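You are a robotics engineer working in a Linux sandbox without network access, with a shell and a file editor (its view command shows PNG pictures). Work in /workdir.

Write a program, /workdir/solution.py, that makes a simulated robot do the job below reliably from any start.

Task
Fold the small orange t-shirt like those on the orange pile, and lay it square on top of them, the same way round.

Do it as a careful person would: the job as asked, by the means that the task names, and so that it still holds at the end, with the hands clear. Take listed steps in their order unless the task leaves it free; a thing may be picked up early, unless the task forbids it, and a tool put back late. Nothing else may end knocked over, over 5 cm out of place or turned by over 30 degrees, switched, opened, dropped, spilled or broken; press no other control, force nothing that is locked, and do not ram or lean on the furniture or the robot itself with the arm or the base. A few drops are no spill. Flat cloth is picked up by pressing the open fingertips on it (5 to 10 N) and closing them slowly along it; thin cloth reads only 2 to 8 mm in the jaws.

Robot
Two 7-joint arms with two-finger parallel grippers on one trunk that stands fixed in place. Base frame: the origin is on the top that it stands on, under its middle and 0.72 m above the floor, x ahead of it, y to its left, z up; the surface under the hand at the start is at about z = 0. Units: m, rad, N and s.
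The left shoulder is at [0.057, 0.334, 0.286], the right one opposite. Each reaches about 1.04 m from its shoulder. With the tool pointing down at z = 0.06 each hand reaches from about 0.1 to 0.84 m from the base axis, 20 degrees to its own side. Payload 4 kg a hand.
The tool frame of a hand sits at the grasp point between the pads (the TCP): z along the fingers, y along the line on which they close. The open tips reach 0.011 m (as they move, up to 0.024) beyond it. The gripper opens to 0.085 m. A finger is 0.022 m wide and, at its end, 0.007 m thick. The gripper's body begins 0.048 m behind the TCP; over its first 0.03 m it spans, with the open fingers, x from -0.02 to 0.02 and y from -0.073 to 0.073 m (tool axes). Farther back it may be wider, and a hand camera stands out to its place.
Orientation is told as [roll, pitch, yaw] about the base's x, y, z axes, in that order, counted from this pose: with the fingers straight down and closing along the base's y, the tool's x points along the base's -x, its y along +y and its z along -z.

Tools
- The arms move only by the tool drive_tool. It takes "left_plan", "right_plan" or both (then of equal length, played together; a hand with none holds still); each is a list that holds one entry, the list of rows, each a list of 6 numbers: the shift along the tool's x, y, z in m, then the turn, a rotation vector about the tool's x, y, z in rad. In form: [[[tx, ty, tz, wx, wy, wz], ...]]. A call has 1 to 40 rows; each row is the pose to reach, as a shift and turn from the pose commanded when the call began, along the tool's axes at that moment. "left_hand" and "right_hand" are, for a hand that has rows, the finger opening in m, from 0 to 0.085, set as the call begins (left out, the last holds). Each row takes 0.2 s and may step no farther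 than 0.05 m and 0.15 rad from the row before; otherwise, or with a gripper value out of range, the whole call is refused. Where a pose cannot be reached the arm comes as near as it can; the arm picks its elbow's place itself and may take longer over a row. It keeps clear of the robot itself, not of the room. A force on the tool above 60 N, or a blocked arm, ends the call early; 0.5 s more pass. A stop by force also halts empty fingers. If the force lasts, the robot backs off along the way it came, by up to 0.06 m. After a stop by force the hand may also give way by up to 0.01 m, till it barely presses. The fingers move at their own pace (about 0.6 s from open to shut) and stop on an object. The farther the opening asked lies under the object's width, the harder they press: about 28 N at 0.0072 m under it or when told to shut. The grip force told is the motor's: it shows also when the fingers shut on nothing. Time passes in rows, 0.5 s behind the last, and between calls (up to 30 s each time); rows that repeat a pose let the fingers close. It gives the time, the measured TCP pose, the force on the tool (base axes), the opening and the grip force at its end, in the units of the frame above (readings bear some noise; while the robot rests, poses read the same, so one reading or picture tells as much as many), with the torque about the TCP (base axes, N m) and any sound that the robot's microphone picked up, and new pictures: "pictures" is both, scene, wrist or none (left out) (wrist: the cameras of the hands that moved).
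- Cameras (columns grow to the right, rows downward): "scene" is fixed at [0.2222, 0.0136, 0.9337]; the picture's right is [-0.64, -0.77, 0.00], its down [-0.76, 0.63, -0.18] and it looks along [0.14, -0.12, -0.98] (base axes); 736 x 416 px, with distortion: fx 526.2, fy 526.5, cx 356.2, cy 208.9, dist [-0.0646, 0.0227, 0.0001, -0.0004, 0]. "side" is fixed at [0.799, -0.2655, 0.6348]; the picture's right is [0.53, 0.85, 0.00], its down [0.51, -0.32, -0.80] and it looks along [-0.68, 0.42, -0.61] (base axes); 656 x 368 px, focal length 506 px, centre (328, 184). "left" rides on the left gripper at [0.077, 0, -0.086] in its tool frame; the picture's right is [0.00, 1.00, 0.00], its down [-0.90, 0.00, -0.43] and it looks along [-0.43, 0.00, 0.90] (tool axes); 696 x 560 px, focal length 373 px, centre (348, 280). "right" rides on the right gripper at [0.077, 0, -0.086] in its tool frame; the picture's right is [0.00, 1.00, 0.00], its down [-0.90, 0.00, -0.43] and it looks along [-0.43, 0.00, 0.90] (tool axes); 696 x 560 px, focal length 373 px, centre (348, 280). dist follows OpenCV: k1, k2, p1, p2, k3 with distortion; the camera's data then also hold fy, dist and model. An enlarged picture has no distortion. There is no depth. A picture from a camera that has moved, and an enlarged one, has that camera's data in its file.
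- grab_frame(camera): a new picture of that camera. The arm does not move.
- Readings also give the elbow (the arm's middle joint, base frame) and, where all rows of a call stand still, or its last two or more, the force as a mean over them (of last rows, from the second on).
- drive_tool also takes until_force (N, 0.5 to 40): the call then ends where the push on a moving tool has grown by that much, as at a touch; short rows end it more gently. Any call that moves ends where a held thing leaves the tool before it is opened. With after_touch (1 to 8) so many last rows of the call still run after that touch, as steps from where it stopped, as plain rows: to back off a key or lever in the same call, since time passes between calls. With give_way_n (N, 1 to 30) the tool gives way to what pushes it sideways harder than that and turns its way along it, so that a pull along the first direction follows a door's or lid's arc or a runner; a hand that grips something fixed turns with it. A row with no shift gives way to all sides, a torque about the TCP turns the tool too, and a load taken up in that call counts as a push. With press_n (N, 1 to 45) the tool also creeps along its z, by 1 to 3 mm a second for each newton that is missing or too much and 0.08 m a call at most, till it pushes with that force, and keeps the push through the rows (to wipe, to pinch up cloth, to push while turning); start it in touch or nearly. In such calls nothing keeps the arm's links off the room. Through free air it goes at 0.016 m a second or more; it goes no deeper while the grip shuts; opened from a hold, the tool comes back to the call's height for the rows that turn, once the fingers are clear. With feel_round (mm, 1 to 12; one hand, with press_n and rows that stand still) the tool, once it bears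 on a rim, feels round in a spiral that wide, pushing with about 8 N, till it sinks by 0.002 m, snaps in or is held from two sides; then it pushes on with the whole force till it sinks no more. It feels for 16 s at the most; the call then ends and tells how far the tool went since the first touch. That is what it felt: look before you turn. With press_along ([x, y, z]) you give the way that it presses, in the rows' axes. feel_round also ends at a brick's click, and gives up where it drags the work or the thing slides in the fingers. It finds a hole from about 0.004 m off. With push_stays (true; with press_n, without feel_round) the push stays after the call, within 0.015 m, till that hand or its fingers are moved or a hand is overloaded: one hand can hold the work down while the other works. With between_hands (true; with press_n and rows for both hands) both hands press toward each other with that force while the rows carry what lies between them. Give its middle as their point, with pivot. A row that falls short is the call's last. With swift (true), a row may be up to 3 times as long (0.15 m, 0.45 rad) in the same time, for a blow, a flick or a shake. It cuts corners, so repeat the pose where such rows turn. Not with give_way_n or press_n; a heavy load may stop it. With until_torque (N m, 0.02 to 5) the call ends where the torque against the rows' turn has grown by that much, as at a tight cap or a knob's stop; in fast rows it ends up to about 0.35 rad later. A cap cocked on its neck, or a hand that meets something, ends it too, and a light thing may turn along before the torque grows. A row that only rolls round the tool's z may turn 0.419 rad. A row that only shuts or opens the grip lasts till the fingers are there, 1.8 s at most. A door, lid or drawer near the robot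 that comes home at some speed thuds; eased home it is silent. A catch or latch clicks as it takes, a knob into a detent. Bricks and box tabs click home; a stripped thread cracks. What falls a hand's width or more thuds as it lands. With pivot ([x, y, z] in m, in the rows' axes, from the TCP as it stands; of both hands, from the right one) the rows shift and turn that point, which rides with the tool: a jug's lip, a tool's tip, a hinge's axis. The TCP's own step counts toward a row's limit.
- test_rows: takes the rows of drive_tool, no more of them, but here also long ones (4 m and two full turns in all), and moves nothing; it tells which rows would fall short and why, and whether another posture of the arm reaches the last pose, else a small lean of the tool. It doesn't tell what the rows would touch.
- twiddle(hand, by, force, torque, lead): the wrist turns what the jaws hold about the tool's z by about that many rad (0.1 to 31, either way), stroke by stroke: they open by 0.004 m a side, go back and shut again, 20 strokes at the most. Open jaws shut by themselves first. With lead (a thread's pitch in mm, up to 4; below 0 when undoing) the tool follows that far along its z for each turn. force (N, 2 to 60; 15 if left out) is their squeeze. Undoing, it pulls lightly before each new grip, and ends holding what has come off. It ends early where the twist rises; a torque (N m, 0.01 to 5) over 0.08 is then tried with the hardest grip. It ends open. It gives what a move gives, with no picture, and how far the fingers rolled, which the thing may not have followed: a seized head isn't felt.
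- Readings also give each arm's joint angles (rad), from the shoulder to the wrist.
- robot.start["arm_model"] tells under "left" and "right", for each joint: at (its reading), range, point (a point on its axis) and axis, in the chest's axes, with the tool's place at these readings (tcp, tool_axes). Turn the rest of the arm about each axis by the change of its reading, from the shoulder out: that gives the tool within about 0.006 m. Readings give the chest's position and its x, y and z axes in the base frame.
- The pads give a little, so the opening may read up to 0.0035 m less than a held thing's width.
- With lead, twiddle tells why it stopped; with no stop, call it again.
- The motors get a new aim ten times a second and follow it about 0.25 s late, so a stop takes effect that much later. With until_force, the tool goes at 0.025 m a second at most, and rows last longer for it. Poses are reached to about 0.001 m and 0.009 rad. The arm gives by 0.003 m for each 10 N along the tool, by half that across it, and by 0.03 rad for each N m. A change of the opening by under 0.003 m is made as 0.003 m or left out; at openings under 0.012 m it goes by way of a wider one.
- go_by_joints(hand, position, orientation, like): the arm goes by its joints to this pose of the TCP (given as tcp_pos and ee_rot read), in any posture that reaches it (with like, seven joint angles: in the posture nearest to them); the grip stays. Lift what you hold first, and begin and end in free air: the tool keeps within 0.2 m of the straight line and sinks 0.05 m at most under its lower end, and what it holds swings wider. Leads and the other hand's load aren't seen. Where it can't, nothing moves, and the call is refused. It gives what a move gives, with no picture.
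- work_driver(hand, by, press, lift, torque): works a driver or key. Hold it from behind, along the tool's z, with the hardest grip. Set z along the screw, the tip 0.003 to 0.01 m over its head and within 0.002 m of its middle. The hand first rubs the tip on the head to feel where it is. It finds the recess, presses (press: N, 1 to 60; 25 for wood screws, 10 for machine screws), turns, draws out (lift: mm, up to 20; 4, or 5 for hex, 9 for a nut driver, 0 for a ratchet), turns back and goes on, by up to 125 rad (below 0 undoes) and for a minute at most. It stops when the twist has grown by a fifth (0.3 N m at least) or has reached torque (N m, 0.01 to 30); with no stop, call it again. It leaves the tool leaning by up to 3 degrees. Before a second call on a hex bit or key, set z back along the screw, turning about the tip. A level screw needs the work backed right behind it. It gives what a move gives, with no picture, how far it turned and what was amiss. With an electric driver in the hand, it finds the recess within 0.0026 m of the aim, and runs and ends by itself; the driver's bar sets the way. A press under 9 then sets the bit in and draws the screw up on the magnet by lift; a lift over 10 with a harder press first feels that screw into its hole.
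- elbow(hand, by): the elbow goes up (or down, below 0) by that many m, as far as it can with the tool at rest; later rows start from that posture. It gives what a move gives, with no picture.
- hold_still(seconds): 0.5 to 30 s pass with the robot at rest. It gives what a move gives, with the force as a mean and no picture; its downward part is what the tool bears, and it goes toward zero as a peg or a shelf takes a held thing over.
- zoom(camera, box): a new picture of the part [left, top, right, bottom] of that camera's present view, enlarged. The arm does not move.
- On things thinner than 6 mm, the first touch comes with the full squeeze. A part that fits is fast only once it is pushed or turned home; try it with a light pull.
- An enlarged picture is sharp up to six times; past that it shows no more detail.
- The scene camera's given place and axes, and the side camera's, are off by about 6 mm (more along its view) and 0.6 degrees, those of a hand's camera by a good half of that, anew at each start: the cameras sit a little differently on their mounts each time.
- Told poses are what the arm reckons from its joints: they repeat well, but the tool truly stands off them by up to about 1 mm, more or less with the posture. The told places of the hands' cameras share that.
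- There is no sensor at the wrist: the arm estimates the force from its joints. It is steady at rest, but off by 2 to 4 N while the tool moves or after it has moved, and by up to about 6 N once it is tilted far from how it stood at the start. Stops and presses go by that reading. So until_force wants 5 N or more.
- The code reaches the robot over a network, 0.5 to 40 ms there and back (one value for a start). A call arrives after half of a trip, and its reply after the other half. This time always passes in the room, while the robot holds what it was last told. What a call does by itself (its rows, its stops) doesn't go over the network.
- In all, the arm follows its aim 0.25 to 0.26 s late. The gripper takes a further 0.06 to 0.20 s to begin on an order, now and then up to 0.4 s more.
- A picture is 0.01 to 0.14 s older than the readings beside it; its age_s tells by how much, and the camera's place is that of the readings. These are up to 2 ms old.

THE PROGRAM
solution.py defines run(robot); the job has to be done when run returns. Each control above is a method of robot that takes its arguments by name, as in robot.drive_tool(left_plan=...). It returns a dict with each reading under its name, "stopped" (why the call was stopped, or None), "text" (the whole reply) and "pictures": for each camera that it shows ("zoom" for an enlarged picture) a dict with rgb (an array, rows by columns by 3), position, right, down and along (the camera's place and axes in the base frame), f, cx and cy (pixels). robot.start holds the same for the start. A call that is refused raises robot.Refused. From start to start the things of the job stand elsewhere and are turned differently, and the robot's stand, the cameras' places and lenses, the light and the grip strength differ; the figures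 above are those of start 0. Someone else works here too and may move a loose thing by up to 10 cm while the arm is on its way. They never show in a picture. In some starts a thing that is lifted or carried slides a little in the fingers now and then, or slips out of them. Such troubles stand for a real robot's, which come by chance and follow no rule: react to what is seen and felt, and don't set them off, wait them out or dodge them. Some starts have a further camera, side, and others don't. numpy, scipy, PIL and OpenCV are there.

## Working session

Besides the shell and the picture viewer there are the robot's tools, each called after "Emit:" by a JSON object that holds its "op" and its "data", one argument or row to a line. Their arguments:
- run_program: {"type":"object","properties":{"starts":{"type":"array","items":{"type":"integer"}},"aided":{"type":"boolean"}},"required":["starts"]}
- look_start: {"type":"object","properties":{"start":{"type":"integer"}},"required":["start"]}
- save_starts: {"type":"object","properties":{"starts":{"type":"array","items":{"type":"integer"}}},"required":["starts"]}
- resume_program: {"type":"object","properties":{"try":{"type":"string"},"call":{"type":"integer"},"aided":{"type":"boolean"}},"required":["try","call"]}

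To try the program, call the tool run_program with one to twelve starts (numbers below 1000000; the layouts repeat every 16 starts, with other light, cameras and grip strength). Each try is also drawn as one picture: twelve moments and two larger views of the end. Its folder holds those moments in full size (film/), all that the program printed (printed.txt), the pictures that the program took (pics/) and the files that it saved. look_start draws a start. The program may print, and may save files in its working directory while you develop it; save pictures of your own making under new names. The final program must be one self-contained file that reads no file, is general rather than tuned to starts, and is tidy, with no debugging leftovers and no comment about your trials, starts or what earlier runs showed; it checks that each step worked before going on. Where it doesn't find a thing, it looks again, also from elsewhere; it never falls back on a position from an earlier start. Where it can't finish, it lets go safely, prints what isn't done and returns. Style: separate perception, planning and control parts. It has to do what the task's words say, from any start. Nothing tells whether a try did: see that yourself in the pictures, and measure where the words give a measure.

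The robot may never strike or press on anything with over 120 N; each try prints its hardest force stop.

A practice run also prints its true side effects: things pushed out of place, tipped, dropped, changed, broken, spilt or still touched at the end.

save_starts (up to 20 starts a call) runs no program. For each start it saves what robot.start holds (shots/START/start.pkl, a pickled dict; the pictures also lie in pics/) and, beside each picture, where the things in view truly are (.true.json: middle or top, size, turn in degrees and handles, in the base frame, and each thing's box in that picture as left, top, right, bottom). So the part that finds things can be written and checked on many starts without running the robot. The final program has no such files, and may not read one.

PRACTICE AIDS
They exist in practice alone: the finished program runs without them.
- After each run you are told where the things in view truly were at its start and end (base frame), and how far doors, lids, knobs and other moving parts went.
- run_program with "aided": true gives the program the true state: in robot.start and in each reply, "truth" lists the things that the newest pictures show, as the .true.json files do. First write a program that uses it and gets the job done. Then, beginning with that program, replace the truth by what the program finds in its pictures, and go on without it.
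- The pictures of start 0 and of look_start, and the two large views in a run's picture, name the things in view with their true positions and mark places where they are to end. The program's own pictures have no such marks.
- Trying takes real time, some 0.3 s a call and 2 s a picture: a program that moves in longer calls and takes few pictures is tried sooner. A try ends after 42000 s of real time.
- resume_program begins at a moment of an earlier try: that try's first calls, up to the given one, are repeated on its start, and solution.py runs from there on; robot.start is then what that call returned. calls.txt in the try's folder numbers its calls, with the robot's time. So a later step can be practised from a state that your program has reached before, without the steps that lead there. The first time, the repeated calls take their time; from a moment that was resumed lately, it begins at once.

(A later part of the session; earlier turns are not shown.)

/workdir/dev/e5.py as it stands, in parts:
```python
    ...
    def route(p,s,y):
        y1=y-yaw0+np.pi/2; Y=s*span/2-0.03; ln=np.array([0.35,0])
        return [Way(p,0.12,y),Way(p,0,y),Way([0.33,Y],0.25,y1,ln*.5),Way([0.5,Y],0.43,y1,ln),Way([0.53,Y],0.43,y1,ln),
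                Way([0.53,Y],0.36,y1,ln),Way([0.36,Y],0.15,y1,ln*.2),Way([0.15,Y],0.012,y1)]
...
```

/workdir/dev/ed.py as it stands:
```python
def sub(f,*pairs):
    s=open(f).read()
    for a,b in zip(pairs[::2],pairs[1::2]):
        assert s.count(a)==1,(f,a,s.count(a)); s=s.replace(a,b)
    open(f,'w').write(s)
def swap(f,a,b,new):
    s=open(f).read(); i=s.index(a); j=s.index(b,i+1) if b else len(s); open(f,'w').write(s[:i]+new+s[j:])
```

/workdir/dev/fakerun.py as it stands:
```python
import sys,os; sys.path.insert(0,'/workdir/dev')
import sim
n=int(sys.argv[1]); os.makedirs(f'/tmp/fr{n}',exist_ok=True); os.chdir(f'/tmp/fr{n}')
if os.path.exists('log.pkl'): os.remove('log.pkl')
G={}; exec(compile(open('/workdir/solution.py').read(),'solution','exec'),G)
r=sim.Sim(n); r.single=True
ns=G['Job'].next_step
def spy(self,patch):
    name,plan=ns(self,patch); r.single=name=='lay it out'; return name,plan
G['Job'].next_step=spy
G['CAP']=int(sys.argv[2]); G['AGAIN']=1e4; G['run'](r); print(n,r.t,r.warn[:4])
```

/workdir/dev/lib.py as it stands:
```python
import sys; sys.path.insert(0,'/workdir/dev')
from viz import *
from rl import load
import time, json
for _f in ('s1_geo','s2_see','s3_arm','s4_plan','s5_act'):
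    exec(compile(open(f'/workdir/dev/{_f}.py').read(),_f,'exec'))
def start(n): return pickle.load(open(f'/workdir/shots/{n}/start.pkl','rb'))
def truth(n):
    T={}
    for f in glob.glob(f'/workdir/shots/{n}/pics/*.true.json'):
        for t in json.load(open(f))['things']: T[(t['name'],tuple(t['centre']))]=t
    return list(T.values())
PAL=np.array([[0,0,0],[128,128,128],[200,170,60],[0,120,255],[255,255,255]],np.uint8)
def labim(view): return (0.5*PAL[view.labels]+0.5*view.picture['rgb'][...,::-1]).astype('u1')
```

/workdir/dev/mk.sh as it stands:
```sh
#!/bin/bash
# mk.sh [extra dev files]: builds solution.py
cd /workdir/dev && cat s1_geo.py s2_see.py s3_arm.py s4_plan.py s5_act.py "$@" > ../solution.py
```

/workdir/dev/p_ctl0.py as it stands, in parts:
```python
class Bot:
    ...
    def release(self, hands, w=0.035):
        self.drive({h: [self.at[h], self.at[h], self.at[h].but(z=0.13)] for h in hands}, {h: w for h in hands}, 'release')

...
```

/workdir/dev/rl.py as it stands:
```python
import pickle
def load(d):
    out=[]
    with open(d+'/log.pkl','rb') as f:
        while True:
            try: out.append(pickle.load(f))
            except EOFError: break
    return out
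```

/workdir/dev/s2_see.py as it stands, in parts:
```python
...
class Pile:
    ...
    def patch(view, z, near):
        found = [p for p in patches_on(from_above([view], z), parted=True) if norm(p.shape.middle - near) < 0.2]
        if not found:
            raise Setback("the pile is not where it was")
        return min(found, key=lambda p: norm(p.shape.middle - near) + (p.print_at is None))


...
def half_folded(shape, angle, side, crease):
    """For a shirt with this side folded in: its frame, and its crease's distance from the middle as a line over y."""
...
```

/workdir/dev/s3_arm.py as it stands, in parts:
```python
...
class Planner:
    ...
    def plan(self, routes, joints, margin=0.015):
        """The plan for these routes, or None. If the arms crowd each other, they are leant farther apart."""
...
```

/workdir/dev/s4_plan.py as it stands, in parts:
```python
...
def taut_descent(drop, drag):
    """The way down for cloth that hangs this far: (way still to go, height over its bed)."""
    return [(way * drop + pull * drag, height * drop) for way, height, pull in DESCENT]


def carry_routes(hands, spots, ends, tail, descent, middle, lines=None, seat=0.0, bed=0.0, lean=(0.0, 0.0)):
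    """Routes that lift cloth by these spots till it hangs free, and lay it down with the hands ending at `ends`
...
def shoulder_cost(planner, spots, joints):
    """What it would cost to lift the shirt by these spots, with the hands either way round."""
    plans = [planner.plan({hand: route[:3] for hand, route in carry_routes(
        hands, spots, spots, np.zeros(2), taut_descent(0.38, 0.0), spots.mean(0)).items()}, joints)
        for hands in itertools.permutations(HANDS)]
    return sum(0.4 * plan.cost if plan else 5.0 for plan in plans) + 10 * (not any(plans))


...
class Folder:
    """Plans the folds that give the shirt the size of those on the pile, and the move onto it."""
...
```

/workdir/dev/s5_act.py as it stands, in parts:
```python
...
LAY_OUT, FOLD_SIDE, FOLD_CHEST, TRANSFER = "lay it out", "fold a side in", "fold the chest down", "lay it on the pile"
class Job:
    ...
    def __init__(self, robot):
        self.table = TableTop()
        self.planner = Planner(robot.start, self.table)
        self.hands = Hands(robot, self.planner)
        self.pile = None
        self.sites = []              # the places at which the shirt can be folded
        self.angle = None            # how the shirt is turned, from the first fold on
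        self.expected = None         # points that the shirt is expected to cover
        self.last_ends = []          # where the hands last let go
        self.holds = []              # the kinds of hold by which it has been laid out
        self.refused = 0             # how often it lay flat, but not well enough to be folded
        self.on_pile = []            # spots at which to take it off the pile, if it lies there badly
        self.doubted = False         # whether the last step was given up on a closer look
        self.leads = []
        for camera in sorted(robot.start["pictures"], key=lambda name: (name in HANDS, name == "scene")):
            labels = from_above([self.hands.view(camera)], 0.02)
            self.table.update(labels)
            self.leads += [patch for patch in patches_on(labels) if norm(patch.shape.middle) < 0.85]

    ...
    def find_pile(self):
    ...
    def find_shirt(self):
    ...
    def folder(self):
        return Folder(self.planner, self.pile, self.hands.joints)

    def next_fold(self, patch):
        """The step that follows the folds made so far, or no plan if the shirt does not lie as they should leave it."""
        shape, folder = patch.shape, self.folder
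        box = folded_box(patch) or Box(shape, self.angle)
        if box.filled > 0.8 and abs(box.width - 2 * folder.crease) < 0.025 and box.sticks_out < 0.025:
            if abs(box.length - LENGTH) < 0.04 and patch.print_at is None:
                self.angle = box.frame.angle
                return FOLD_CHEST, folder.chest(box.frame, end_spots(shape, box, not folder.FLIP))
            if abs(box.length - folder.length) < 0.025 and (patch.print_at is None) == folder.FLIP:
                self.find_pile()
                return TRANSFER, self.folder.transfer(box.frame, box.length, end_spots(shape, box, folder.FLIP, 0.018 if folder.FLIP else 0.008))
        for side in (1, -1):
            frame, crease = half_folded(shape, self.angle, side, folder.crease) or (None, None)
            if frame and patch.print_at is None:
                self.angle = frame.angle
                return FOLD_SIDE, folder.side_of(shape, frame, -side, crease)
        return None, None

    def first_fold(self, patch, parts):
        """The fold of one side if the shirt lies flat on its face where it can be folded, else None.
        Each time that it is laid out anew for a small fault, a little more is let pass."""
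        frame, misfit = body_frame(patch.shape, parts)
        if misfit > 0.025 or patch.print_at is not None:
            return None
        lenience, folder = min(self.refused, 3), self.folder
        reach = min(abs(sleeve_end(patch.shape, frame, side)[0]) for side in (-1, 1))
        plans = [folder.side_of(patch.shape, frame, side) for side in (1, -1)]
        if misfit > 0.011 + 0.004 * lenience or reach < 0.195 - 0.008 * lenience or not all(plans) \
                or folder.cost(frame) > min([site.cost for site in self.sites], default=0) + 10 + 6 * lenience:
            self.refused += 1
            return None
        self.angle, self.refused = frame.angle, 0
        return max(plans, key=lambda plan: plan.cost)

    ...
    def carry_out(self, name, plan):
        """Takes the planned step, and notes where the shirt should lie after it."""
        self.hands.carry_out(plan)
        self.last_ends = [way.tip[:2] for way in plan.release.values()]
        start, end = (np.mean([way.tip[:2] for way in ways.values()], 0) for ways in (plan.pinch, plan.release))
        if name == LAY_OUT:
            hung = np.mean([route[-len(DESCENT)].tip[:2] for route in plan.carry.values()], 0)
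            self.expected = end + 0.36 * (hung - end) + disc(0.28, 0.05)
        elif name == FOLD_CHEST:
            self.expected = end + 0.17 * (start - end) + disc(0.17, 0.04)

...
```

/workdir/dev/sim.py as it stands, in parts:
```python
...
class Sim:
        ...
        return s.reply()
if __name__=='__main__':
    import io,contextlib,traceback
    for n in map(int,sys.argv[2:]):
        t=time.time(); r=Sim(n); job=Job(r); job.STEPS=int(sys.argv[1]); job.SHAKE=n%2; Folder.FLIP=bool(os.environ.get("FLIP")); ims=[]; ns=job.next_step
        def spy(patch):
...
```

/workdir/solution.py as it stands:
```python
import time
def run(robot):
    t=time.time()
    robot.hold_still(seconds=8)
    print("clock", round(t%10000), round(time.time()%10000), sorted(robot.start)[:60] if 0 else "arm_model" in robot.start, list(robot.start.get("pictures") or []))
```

View /workdir/start0/pics/000_scene.png

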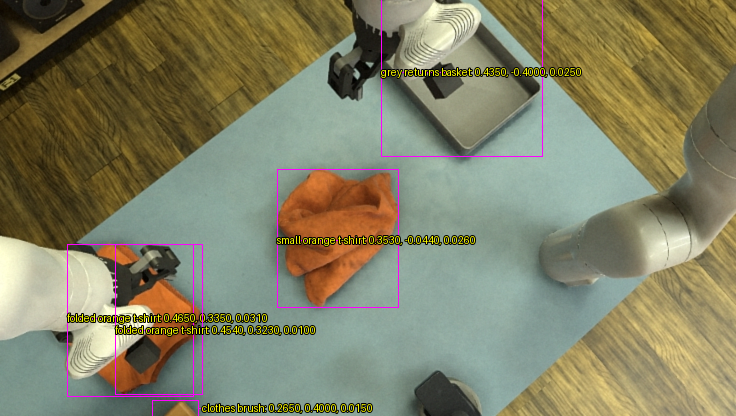

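```bash
cd /workdir/dev; export OMP_NUM_THREADS=1 OPENBLAS_NUM_THREADS=1; python -c "
from lib import *
for n in list(range(18))+[21,31,37,47,53]:
    s=start(n); print(n, int(round(s['left_tcp_pos'][0]*1e4))+int(round(s['right_tcp_pos'][2]*1e4)), sorted(s['pictures']), end=' | ')
"; (FLAT=1 timeout 560 python sim.py 8 0 > /tmp/a.txt 2>&1 &  FLAT=1 timeout 560 python sim.py 8 5 > /tmp/b.txt 2>&1; wait); cat /tmp/a.txt /tmp/b.txt
```

```text
0 7601 ['left', 'right', 'scene', 'side'] | 1 8252 ['left', 'right', 'scene', 'side'] | 2 6641 ['left', 'right', 'scene', 'side'] | 3 8284 ['left', 'right', 'scene', 'side'] | 4 7373 ['left', 'right', 'scene', 'side'] | 5 8814 ['left', 'right', 'scene', 'side'] | 6 6872 ['left', 'right', 'scene', 'side'] | 7 7809 ['left', 'right', 'scene', 'side'] | 8 7395 ['left', 'right', 'scene', 'side'] | 9 7050 ['left', 'right', 'scene', 'side'] | 10 6362 ['left', 'right', 'scene', 'side'] | 11 8382 ['left', 'right', 'scene', 'side'] | 12 6963 ['left', 'right', 'scene', 'side'] | 13 7060 ['left', 'right', 'scene', 'side'] | 14 7566 ['left', 'right', 'scene', 'side'] | 15 7700 ['left', 'right', 'scene', 'side'] | 16 6958 ['left', 'right', 'scene', 'side'] | 17 7734 ['left', 'right', 'scene', 'side'] | 21 8266 ['left', 'right', 'scene', 'side'] | 31 7754 ['left', 'right', 'scene', 'side'] | 37 7460 ['left', 'right', 'scene', 'side'] | 47 7495 ['left', 'right', 'scene', 'side'] | 53 7842 ['left', 'right', 'scene', 'side'] | 0 False sim 312 cpu 58 out out in in in in in in ['collar', 'collar'] []
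5 False sim 361 cpu 69 out out out out in out out out ['collar', 'collar', 'collar'] []
```

```bash
cd /workdir/dev; python -c "
import cv2,numpy as np
a=cv2.imread('/tmp/sim_0.png');b=cv2.imread('/tmp/sim_5.png');print(a.shape,b.shape);cv2.imwrite('/workdir/m.png',np.vstack([a,b]))"
```

```text
(144, 1584, 3) (144, 1584, 3)
```

View /workdir/m.png

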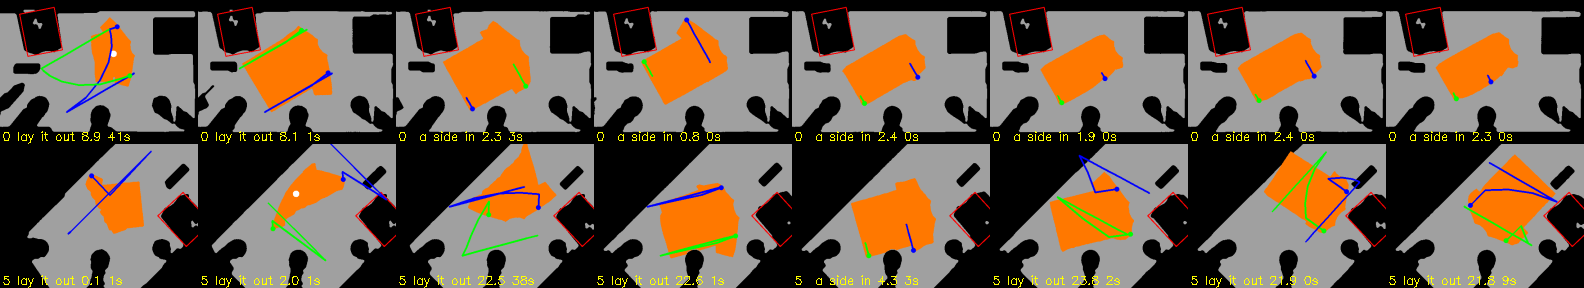

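```bash
cd /workdir/dev; export OMP_NUM_THREADS=1 OPENBLAS_NUM_THREADS=1; python - <<'E'
from ed import *
sub('s5_act.py',
"""        for side in (1, -1):
            frame, crease = half_folded(shape, self.angle, side, folder.crease) or (None, None)
            if frame and patch.print_at is None:
                self.angle = frame.angle
""","""        for side in (1, -1):
            frame, crease = half_folded(shape, self.angle, side, folder.crease) or (None, None)
            if frame and patch.print_at is None and self.side_folds < 3:
                self.angle = frame.angle
""",
"""        self.angle, self.refused = frame.angle, 0
""","""        self.angle, self.refused, self.side_folds = frame.angle, 0, 0
""",
"""        self.expected = None  ""","""        self.side_folds = 0          # how many side folds have been made since it lay flat
        self.expected = None  """,
"""        self.last_ends = [way.tip[:2] for way in plan.release.values()]
""","""        self.last_ends = [way.tip[:2] for way in plan.release.values()]
        self.side_folds += name == FOLD_SIDE
""")
sub('sim.py',"job.SHAKE=n%2;","job.SHAKE=n%2; Folder.SINGLE=bool(os.environ.get('SINGLE')); Folder.ONE_HAND=0. if Folder.SINGLE else 9.;",
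"if __name__=='__main__':\n","if __name__=='__main__':\n    import lib; lib.SIDE_CREEP=-0.012; lib.END_CREEP=0.\n")
E
cat > c1.py <<'E'
CAP, MINUTES, AGAIN = 22, 120, 45
def configure(job, key):
    variant = {7601: "two", 8252: "flip", 8284: "one", 7373: "two", 7809: "flip", 6362: "one", 8382: "two", 6963: "flip",
               6641: "two", 6872: "two", 7700: "two", 8814: "two"}.get(key, "two")
    Folder.FLIP, Folder.SINGLE = variant == "flip", variant == "one"
    if Folder.SINGLE:
        Folder.ONE_HAND = 0.0
    job.SHAKE = key in (7601, 8284, 7809, 8382, 6872, 7700)
    print(variant + " shake" * job.SHAKE)
E
./mk.sh wrap.py c1.py
(FLAT=1 timeout 560 python sim.py 8 0 > /tmp/a.txt 2>&1 ; FLAT=1 FLIP=1 timeout 560 python sim.py 8 1 >> /tmp/a.txt 2>&1 ) &  (FLAT=1 SINGLE=1 timeout 560 python sim.py 8 3 > /tmp/b.txt 2>&1; FLAT=1 python fakerun.py 4 7 >> /tmp/b.txt 2>&1); wait; cat /tmp/a.txt /tmp/b.txt;  python -c "
import cv2,numpy as np
cv2.imwrite('/workdir/m.png',np.vstack([cv2.imread(f'/tmp/sim_{n}.png') for n in (0,1,3)]))"
```

```text
0 False sim 342 cpu 55 out out in in down pile on the pile: print 31 mm from the one below, overhang 43 mm pile out ['tip', 'tip'] []
1 False sim 358 cpu 76 out out out out out out out out ['tip', 'ends', 'hem', 'tip', 'ends', 'collar', 'tip', 'ends'] []
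3 False sim 241 cpu 47 out out out out out out out out ['collar', 'collar', 'hem', 'hem', 'hem', 'tip', 'collar', 'collar'] []
two | tip | ends | hem | collar | tip | collar | collar
4 246.39604761378047 []
```

View /workdir/m.png

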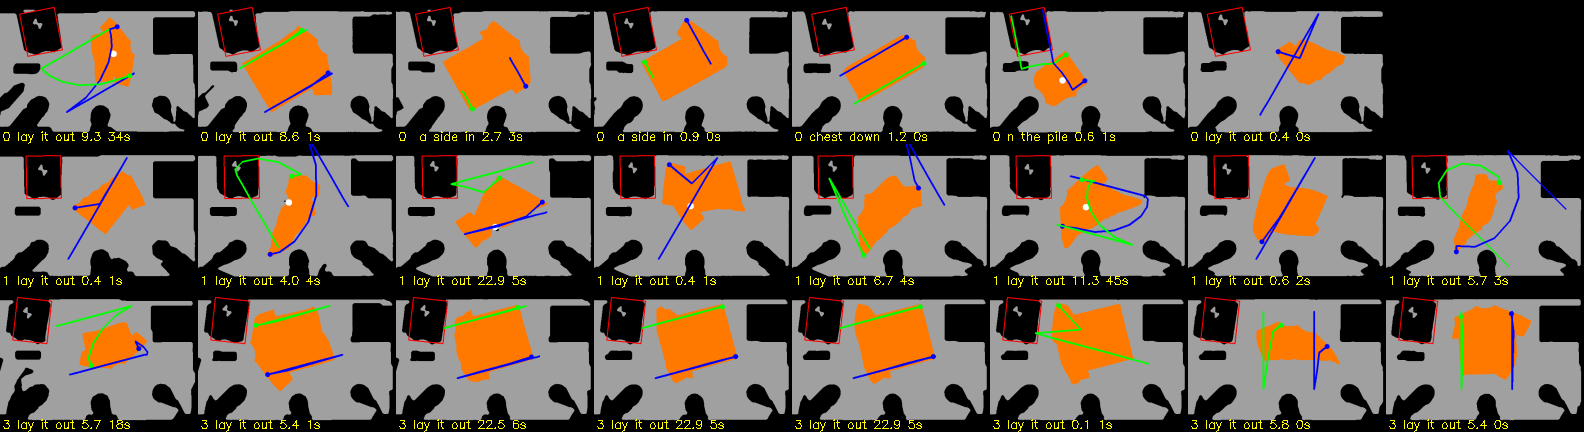

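```bash
cd /workdir/dev; export OMP_NUM_THREADS=1 OPENBLAS_NUM_THREADS=1; cat > t25.py <<'E'
from sim import *
r=Sim(3); job=Job(r); job.find_pile(); p=job.find_shirt()
pl=job.planner; J=job.hands.joints
for spots in ([[.45,.14],[.45,-.14]],[[.2,.15],[.48,.15]],[[.22,-.15],[.5,-.15]],[[.25,.14],[.25,-.14]],[[.2,0],[.48,0]]):
    spots=np.array(spots)
    out=[]
    for hands in itertools.permutations(HANDS):
        rt=carry_routes(hands, spots, spots, np.zeros(2), taut_descent(0.38, 0.0), spots.mean(0))
        for k in (2,3):
            P=pl.plan({h:r_[:k] for h,r_ in rt.items()},J); out.append(P and round(P.cost,1))
    print(spots.tolist(),out,shoulder_cost(pl,spots,J))
E
python t25.py
```

```text
[[0.45, 0.14], [0.45, -0.14]] [np.float64(0.1), None, None, None] 20.0
[[0.2, 0.15], [0.48, 0.15]] [np.float64(1.0), None, np.float64(0.1), None] 20.0
[[0.22, -0.15], [0.5, -0.15]] [np.float64(0.1), None, np.float64(0.8), None] 20.0
[[0.25, 0.14], [0.25, -0.14]] [np.float64(1.0), np.float64(8.9), None, None] 8.561188812650348
[[0.2, 0.0], [0.48, 0.0]] [np.float64(0.1), None, np.float64(0.1), None] 20.0
```

```bash
cd /workdir/dev; export OMP_NUM_THREADS=1 OPENBLAS_NUM_THREADS=1; python - <<'E'
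from ed import *
sub('s4_plan.py',"hand: route[:3] for hand","hand: route[:2] for hand")
E
./mk.sh wrap.py c1.py
(FLAT=1 FLIP=1 timeout 560 python sim.py 8 0 > /tmp/a.txt 2>&1 ; FLAT=1 timeout 560 python sim.py 8 15 >> /tmp/a.txt 2>&1 ) &  (FLAT=1 SINGLE=1 timeout 560 python sim.py 8 0 > /tmp/b.txt 2>&1; FLAT=1 python sim.py 8 3 >> /tmp/b.txt 2>&1); wait; cat /tmp/a.txt /tmp/b.txt;  python -c "
import cv2,numpy as np
cv2.imwrite('/workdir/m.png',np.vstack([cv2.imread(f'/tmp/sim_{n}.png') for n in (0,15,3)]))"
```

```text
0 False sim 323 cpu 62 out out in in down pile on the pile: print 8 mm from the one below, overhang 108 mm pile out ['tip', 'tip'] []
15 False sim 358 cpu 141 out out out out out out out out ['tip', 'collar', 'tip', 'collar', 'tip', 'tip', 'ends', 'collar'] []
0 False sim 342 cpu 39 out out in in down pile on the pile: print 53 mm from the one below, overhang 36 mm pile out ['tip', 'tip'] []
3 False sim 241 cpu 45 out out out out out out out out ['collar', 'collar', 'hem', 'hem', 'hem', 'tip', 'collar', 'collar'] []
```

View /workdir/m.png

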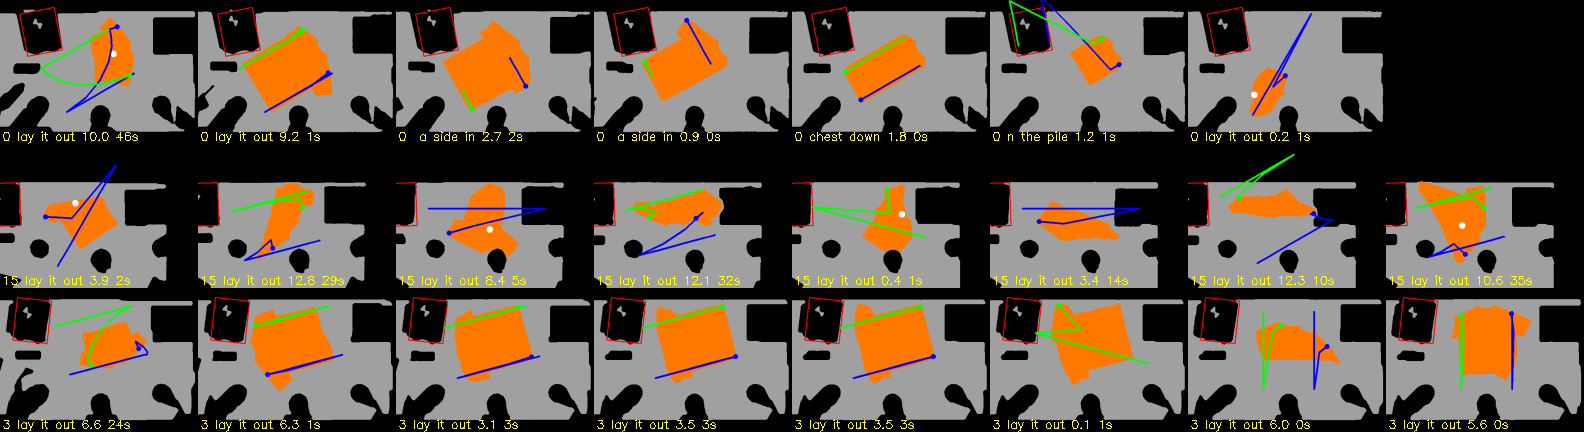

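Emit:
{"op": "run_program", "data": {
  "starts": [0,1,3,4,7,10,11,12,2,6,15,5],
  "aided": true
}}

```text
start 0: the program ran to its end; ended at 606 s after 178 calls; force stops 0; side effects: none; picture: runs/012_start0/film.png
truly, at the start (base frame, m): small orange t-shirt middle [0.353, -0.044, 0.026], its own corners (two of the hem, then the upper outer ends) [[0.336, -0.036, 0.001], [0.363, -0.097, 0.001], [0.38, -0.135, 0.005], [0.297, 0.038, 0.001]], the middle of its top edge [0.338, -0.158, 0.001], 24% lying open; folded orange t-shirt middle [0.465, 0.335, 0.031], turned 102.0 degrees; folded orange t-shirt middle [0.454, 0.323, 0.01], turned 99.0 degrees; clothes brush middle [0.265, 0.4, 0.015], turned 96.0 degrees; grey returns basket middle [0.435, -0.4, 0.025], turned 90.0 degrees
truly, at the end (base frame, m): small orange t-shirt middle [0.339, -0.006, 0.004], its own corners (two of the hem, then the upper outer ends) [[0.597, 0.082, 0.014], [0.516, -0.219, 0.002], [0.177, -0.207, 0.002], [0.279, 0.195, 0.005]], the middle of its top edge [0.152, 0.048, 0.002], 94% lying open; clothes brush middle [0.265, 0.4, 0.015], turned 96.0 degrees; folded orange t-shirt middle [0.465, 0.335, 0.031], turned 102.0 degrees; folded orange t-shirt middle [0.454, 0.323, 0.01], turned 99.0 degrees
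two shake | tip | tip | ends | collar | S | S | C | ! pinch caught no cloth | C | T | p 5 o 14 mm | DONE | off | tip | ends | collar | collar

start 1: the program ran to its end; ended at 620 s after 179 calls; force stops 0; side effects: none; picture: runs/012_start1/film.png
truly, at the start (base frame, m): small orange t-shirt middle [0.411, -0.03, 0.026], its own corners (two of the hem, then the upper outer ends) [[0.393, -0.022, 0.001], [0.424, -0.082, 0.001], [0.443, -0.119, 0.005], [0.35, 0.049, 0.001]], the middle of its top edge [0.403, -0.144, 0.001], 24% lying open; folded orange t-shirt middle [0.457, 0.317, 0.031], turned 91.0 degrees; folded orange t-shirt middle [0.447, 0.313, 0.01], turned 88.0 degrees; grey returns basket middle [0.435, -0.4, 0.025], turned 90.0 degrees; clothes brush middle [0.265, 0.4, 0.015], turned 96.0 degrees
truly, at the end (base frame, m): small orange t-shirt middle [0.218, 0.043, 0.016], its own corners (two of the hem, then the upper outer ends) [[-0.006, 0.173, 0.007], [0.186, 0.092, 0.005], [0.423, -0.114, 0.008], [0.133, 0.122, 0.001]], the middle of its top edge [0.315, -0.043, 0.002], 33% lying open; clothes brush middle [0.265, 0.4, 0.015], turned 96.0 degrees; folded orange t-shirt middle [0.457, 0.317, 0.031], turned 91.0 degrees; folded orange t-shirt middle [0.447, 0.313, 0.01], turned 88.0 degrees
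flip | tip | tip | ends | collar | collar | S | S | C | tip | tip | collar | collar | tip | ends | ! arms did not get through

start 3: the program ran to its end; ended at 617 s after 183 calls; force stops 0; side effects: none; picture: runs/012_start3/film.png
truly, at the start (base frame, m): small orange t-shirt middle [0.343, -0.012, 0.026], its own corners (two of the hem, then the upper outer ends) [[0.324, -0.014, 0.001], [0.379, -0.052, 0.001], [0.414, -0.075, 0.005], [0.251, 0.027, 0.001]], the middle of its top edge [0.392, -0.117, 0.001], 24% lying open; folded orange t-shirt middle [0.46, 0.379, 0.031], turned 84.0 degrees; folded orange t-shirt middle [0.45, 0.383, 0.01], turned 81.0 degrees; grey returns basket middle [0.435, -0.4, 0.025], turned 90.0 degrees; clothes brush middle [0.265, 0.4, 0.015], turned 96.0 degrees
truly, at the end (base frame, m): small orange t-shirt middle [0.253, 0.276, 0.03], its own corners (two of the hem, then the upper outer ends) [[0.206, 0.281, 0.002], [0.257, 0.259, 0.002], [0.308, 0.229, 0.049], [0.286, 0.346, 0.04]], the middle of its top edge [0.306, 0.266, 0.002], 18% lying open; grey returns basket middle [0.435, -0.4, 0.025], turned 90.0 degrees
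one shake | tip | tip | ends | collar | S | S | C | ! cloth slipped from the fingers | C | ! cloth slipped from the fingers | T | p 13 o 30 mm | DONE | off | tip | ends | setback: row 1 steps farther than a row can; nothing moved | ! left arm found no way | tip | ! arms did not get through | tip | ! fingers did not get down to the cloth

start 4: the program ran to its end; ended at 582 s after 187 calls; force stops 0; side effects: none; picture: runs/012_start4/film.png
truly, at the start (base frame, m): small orange t-shirt middle [0.374, 0.043, 0.026], its own corners (two of the hem, then the upper outer ends) [[0.358, 0.053, 0.001], [0.38, -0.01, 0.001], [0.395, -0.049, 0.005], [0.323, 0.128, 0.001]], the middle of its top edge [0.353, -0.07, 0.001], 24% lying open; grey returns basket middle [0.435, -0.4, 0.025], turned 90.0 degrees; folded orange t-shirt middle [0.46, 0.425, 0.031], turned 81.0 degrees; folded orange t-shirt middle [0.45, 0.428, 0.01], turned 78.0 degrees; clothes brush middle [0.265, 0.4, 0.015], turned 96.0 degrees
truly, at the end (base frame, m): small orange t-shirt middle [0.367, 0.003, 0.005], its own corners (two of the hem, then the upper outer ends) [[0.145, -0.156, 0.013], [0.136, 0.146, 0.002], [0.485, 0.199, 0.014], [0.498, -0.105, 0.01]], the middle of its top edge [0.557, 0.006, 0.002], 92% lying open; folded orange t-shirt middle [0.46, 0.425, 0.031], turned 81.0 degrees; clothes brush middle [0.265, 0.4, 0.015], turned 96.0 degrees; folded orange t-shirt middle [0.45, 0.428, 0.01], turned 78.0 degrees
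two | tip | tip | ends | collar | S | S | C | T | p 2 o 45 mm | off | tip | ends | collar | hem | collar

start 7: the program ran to its end; ended at 652 s after 200 calls; force stops 0; side effects: none; picture: runs/012_start7/film.png
truly, at the start (base frame, m): small orange t-shirt middle [0.333, -0.018, 0.026], its own corners (two of the hem, then the upper outer ends) [[0.318, -0.007, 0.001], [0.331, -0.072, 0.001], [0.339, -0.113, 0.005], [0.295, 0.073, 0.001]], the middle of its top edge [0.294, -0.127, 0.001], 24% lying open; folded orange t-shirt middle [0.474, 0.35, 0.031], turned 90.0 degrees; folded orange t-shirt middle [0.464, 0.347, 0.01], turned 87.0 degrees; grey returns basket middle [0.435, -0.4, 0.025], turned 90.0 degrees; clothes brush middle [0.265, 0.4, 0.015], turned 96.0 degrees
truly, at the end (base frame, m): small orange t-shirt middle [0.225, 0.03, 0.015], its own corners (two of the hem, then the upper outer ends) [[0.286, 0.101, 0.002], [0.416, -0.047, 0.002], [0.371, -0.087, 0.002], [-0.025, 0.137, 0.015]], the middle of its top edge [0.184, 0.024, 0.032], 42% lying open; clothes brush middle [0.265, 0.4, 0.015], turned 96.0 degrees; folded orange t-shirt middle [0.474, 0.35, 0.031], turned 90.0 degrees; folded orange t-shirt middle [0.464, 0.347, 0.01], turned 87.0 degrees
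flip shake | tip | tip | ends | hem | collar | hem | collar | hem | S | S | tip | tip | ends | tip

start 10: the program ran to its end; ended at 754 s after 241 calls; force stops 0; side effects: none; picture: runs/012_start10/film.png
truly, at the start (base frame, m): small orange t-shirt middle [0.359, -0.073, 0.026], its own corners (two of the hem, then the upper outer ends) [[0.341, -0.07, 0.001], [0.384, -0.121, 0.001], [0.411, -0.153, 0.005], [0.282, -0.012, 0.001]], the middle of its top edge [0.379, -0.187, 0.001], 24% lying open; grey returns basket middle [0.435, -0.4, 0.025], turned 90.0 degrees; folded orange t-shirt middle [0.47, 0.328, 0.031], turned 94.0 degrees; folded orange t-shirt middle [0.458, 0.322, 0.01], turned 91.0 degrees; clothes brush middle [0.265, 0.4, 0.015], turned 96.0 degrees
truly, at the end (base frame, m): small orange t-shirt middle [0.401, 0.028, 0.007], its own corners (two of the hem, then the upper outer ends) [[0.42, -0.183, 0.02], [0.355, -0.193, 0.017], [0.347, 0.101, 0.018], [0.452, 0.108, 0.024]], the middle of its top edge [0.398, 0.223, 0.002], 53% lying open; folded orange t-shirt middle [0.47, 0.328, 0.031], turned 94.0 degrees; folded orange t-shirt middle [0.458, 0.322, 0.01], turned 91.0 degrees; clothes brush middle [0.265, 0.4, 0.015], turned 96.0 degrees
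one | tip | collar | collar | hem | collar | hem | hem | tip | ends | hem | S | S | C | ! pinch caught no cloth | C | ! pinch caught no cloth | C | ! pinch caught no cloth | C | ! pinch caught no cloth | C | ! pinch caught no cloth | C | ! pinch caught no cloth | C | ! pinch caught no cloth | C | ! pinch caught no cloth | C | ! pinch caught no cloth | C | ! pinch caught no cloth

start 11: the program ran to its end; ended at 488 s after 144 calls; force stops 0; side effects: none; picture: runs/012_start11/film.png
truly, at the start (base frame, m): small orange t-shirt middle [0.356, 0.048, 0.026], its own corners (two of the hem, then the upper outer ends) [[0.34, 0.058, 0.001], [0.362, -0.005, 0.001], [0.377, -0.045, 0.005], [0.305, 0.133, 0.001]], the middle of its top edge [0.334, -0.065, 0.001], 24% lying open; folded orange t-shirt middle [0.465, 0.29, 0.031], turned 73.0 degrees; folded orange t-shirt middle [0.455, 0.288, 0.01], turned 71.0 degrees; grey returns basket middle [0.435, -0.4, 0.025], turned 90.0 degrees; clothes brush middle [0.265, 0.4, 0.015], turned 96.0 degrees
truly, at the end (base frame, m): small orange t-shirt middle [0.382, -0.058, 0.004], its own corners (two of the hem, then the upper outer ends) [[0.231, -0.285, 0.012], [0.536, -0.277, 0.005], [0.521, 0.052, 0.001], [0.161, 0.039, 0.001]], the middle of its top edge [0.378, 0.14, 0.002], 92% lying open; grey returns basket middle [0.435, -0.4, 0.025], turned 90.0 degrees
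two shake | tip | tip | ends | tip | tip | ends | tip | tip | ends | collar | collar | hem

start 12: the program ran to its end; ended at 560 s after 176 calls; force stops 0; side effects: none; picture: runs/012_start12/film.png
truly, at the start (base frame, m): small orange t-shirt middle [0.315, 0.042, 0.026], its own corners (two of the hem, then the upper outer ends) [[0.298, 0.05, 0.001], [0.327, -0.011, 0.001], [0.345, -0.049, 0.005], [0.256, 0.121, 0.001]], the middle of its top edge [0.305, -0.073, 0.001], 24% lying open; grey returns basket middle [0.435, -0.4, 0.025], turned 90.0 degrees; folded orange t-shirt middle [0.462, 0.391, 0.031], turned 108.0 degrees; folded orange t-shirt middle [0.453, 0.381, 0.01], turned 105.0 degrees; clothes brush middle [0.265, 0.4, 0.015], turned 96.0 degrees
truly, at the end (base frame, m): small orange t-shirt middle [0.347, 0.024, 0.016], its own corners (two of the hem, then the upper outer ends) [[0.384, -0.165, 0.002], [0.558, -0.073, 0.006], [0.326, 0.021, 0.001], [0.196, 0.046, 0.001]], the middle of its top edge [0.23, 0.119, 0.005], 45% lying open; folded orange t-shirt middle [0.462, 0.391, 0.031], turned 108.0 degrees; clothes brush middle [0.265, 0.4, 0.015], turned 96.0 degrees; folded orange t-shirt middle [0.453, 0.381, 0.01], turned 105.0 degrees
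flip | tip | tip | ends | collar | S | S | C | T | p 18 o 53 mm | off | tip | ends | tip | tip | ends

start 2: the program ran to its end; ended at 515 s after 154 calls; force stops 0; side effects: none; picture: runs/012_start2/film.png
truly, at the start (base frame, m): small orange t-shirt middle [0.257, 0.065, 0.026], its own corners (two of the hem, then the upper outer ends) [[0.238, 0.066, 0.001], [0.288, 0.022, 0.001], [0.32, -0.006, 0.005], [0.171, 0.115, 0.001]], the middle of its top edge [0.293, -0.044, 0.001], 24% lying open; folded orange t-shirt middle [0.425, 0.42, 0.031], turned 93.0 degrees; folded orange t-shirt middle [0.415, 0.414, 0.01], turned 90.0 degrees; clothes brush middle [0.215, 0.5, 0.015], turned 96.0 degrees; grey returns basket middle [0.385, -0.3, 0.025], turned 90.0 degrees
truly, at the end (base frame, m): small orange t-shirt middle [0.423, 0.42, 0.053], its own corners (two of the hem, then the upper outer ends) [[0.327, 0.385, 0.047], [0.34, 0.512, 0.034], [0.354, 0.499, 0.052], [0.463, 0.354, 0.051]], the middle of its top edge [0.317, 0.382, 0.048], 33% lying open; folded orange t-shirt middle [0.425, 0.42, 0.031], turned 93.0 degrees; folded orange t-shirt middle [0.415, 0.414, 0.01], turned 90.0 degrees; clothes brush middle [0.215, 0.5, 0.015], turned 96.0 degrees
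two | tip | tip | ends | tip | ends | collar | collar | S | S | C | T | p 34 o 37 mm

start 6: the program ran to its end; ended at 599 s after 158 calls; force stops 0; side effects: none; picture: runs/012_start6/film.png
truly, at the start (base frame, m): small orange t-shirt middle [0.286, 0.016, 0.026], its own corners (two of the hem, then the upper outer ends) [[0.267, 0.02, 0.001], [0.309, -0.032, 0.001], [0.336, -0.065, 0.005], [0.21, 0.08, 0.001]], the middle of its top edge [0.302, -0.098, 0.001], 24% lying open; folded orange t-shirt middle [0.425, 0.356, 0.031], turned 100.0 degrees; folded orange t-shirt middle [0.414, 0.344, 0.01], turned 97.0 degrees; grey returns basket middle [0.385, -0.35, 0.025], turned 90.0 degrees; clothes brush middle [0.215, 0.45, 0.015], turned 96.0 degrees
truly, at the end (base frame, m): small orange t-shirt middle [0.275, 0.011, 0.006], its own corners (two of the hem, then the upper outer ends) [[0.526, 0.008, 0.024], [0.345, 0.052, 0.003], [0.079, -0.166, 0.004], [0.31, 0.247, 0.011]], the middle of its top edge [0.109, 0.083, 0.002], 74% lying open; grey returns basket middle [0.385, -0.35, 0.025], turned 90.0 degrees
two shake | tip | tip | ends | tip | ends | collar | hem | collar | hem | hem | tip | ends

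start 15: the program ran to its end; ended at 474 s after 141 calls; force stops 0; side effects: none; picture: runs/012_start15/film.png
truly, at the start (base frame, m): small orange t-shirt middle [0.189, 0.106, 0.026], its own corners (two of the hem, then the upper outer ends) [[0.17, 0.11, 0.001], [0.212, 0.057, 0.001], [0.238, 0.025, 0.005], [0.114, 0.171, 0.001]], the middle of its top edge [0.204, -0.008, 0.001], 24% lying open; folded orange t-shirt middle [0.304, 0.544, 0.031], turned 92.0 degrees; folded orange t-shirt middle [0.294, 0.539, 0.01], turned 89.0 degrees; grey returns basket middle [0.285, -0.25, 0.025], turned 90.0 degrees; clothes brush middle [0.115, 0.55, 0.015], turned 96.0 degrees
truly, at the end (base frame, m): small orange t-shirt middle [0.174, 0.033, 0.016], its own corners (two of the hem, then the upper outer ends) [[0.216, 0.008, 0.035], [0.041, -0.165, 0.002], [0.241, 0.084, 0.02], [0.195, 0.199, 0.001]], the middle of its top edge [0.262, 0.181, 0.021], 36% lying open; folded orange t-shirt middle [0.304, 0.544, 0.031], turned 92.0 degrees; folded orange t-shirt middle [0.294, 0.539, 0.01], turned 89.0 degrees; clothes brush middle [0.115, 0.55, 0.015], turned 96.0 degrees
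two shake | tip | tip | ends | tip | collar | collar | S | S | C | ! cloth slipped from the fingers | tip

start 5: the program ran to its end; ended at 424 s after 120 calls; force stops 0; side effects: none; picture: runs/012_start5/film.png
truly, at the start (base frame, m): small orange t-shirt middle [0.078, -0.176, 0.026], its own corners (two of the hem, then the upper outer ends) [[0.096, -0.173, 0.001], [0.039, -0.139, 0.001], [0.002, -0.118, 0.005], [0.171, -0.209, 0.001]], the middle of its top edge [0.022, -0.075, 0.001], 24% lying open; clothes brush middle [0.449, -0.4, 0.015], turned -39.0 degrees; folded orange t-shirt middle [0.221, -0.466, 0.031], turned -47.0 degrees; folded orange t-shirt middle [0.227, -0.458, 0.01], turned -50.0 degrees
truly, at the end (base frame, m): small orange t-shirt middle [0.25, -0.099, 0.006], its own corners (two of the hem, then the upper outer ends) [[0.364, -0.338, 0.011], [0.51, -0.074, 0.013], [0.281, 0.096, 0.001], [0.069, -0.245, 0.008]], the middle of its top edge [0.075, -0.007, 0.002], 89% lying open; folded orange t-shirt middle [0.221, -0.466, 0.031], turned -47.0 degrees; clothes brush middle [0.449, -0.4, 0.015], turned -39.0 degrees; folded orange t-shirt middle [0.227, -0.458, 0.01], turned -50.0 degrees
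two | tip | tip | collar | tip | ends | collar | collar | hem
```

```bash
cd /workdir/dev; export OMP_NUM_THREADS=1 OPENBLAS_NUM_THREADS=1; cp ../solution.py old/solution_012.py; python show.py ../runs/012_start0 ../runs/012_start4 ../runs/012_start2
```

```text
(no output)
```

View /workdir/m.png

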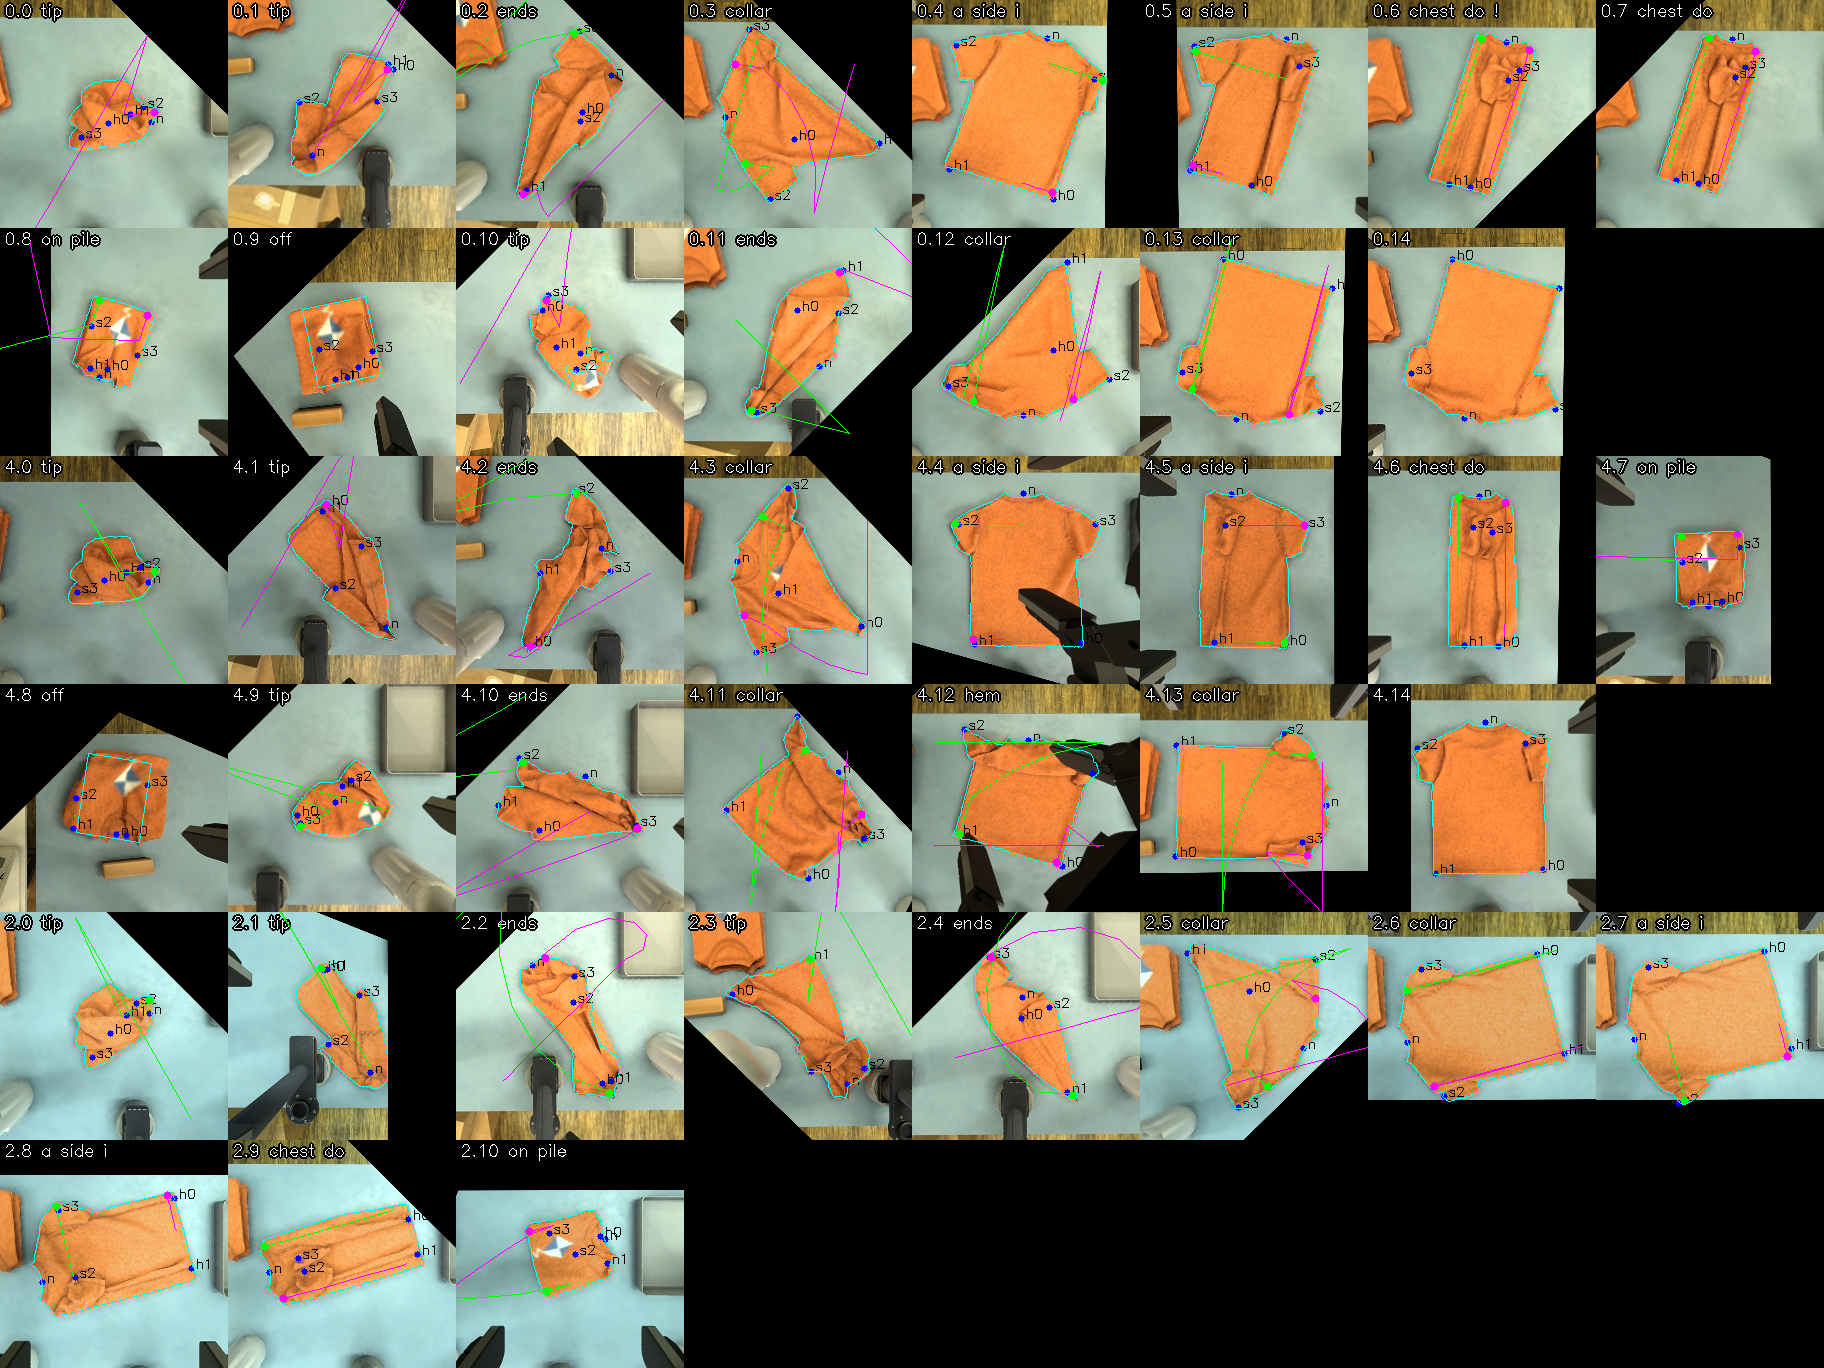

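```bash
cd /workdir/dev; export OMP_NUM_THREADS=1 OPENBLAS_NUM_THREADS=1; python show.py ../runs/012_start1 ../runs/012_start3 ../runs/012_start12; cp ../m.png ../m1.png;  python show.py ../runs/012_start7 ../runs/012_start10 ../runs/012_start11; cp ../m.png ../m2.png; python show.py ../runs/012_start6 ../runs/012_start15 ../runs/012_start5; cp ../m.png ../m3.png
```

```text
(no output)
```

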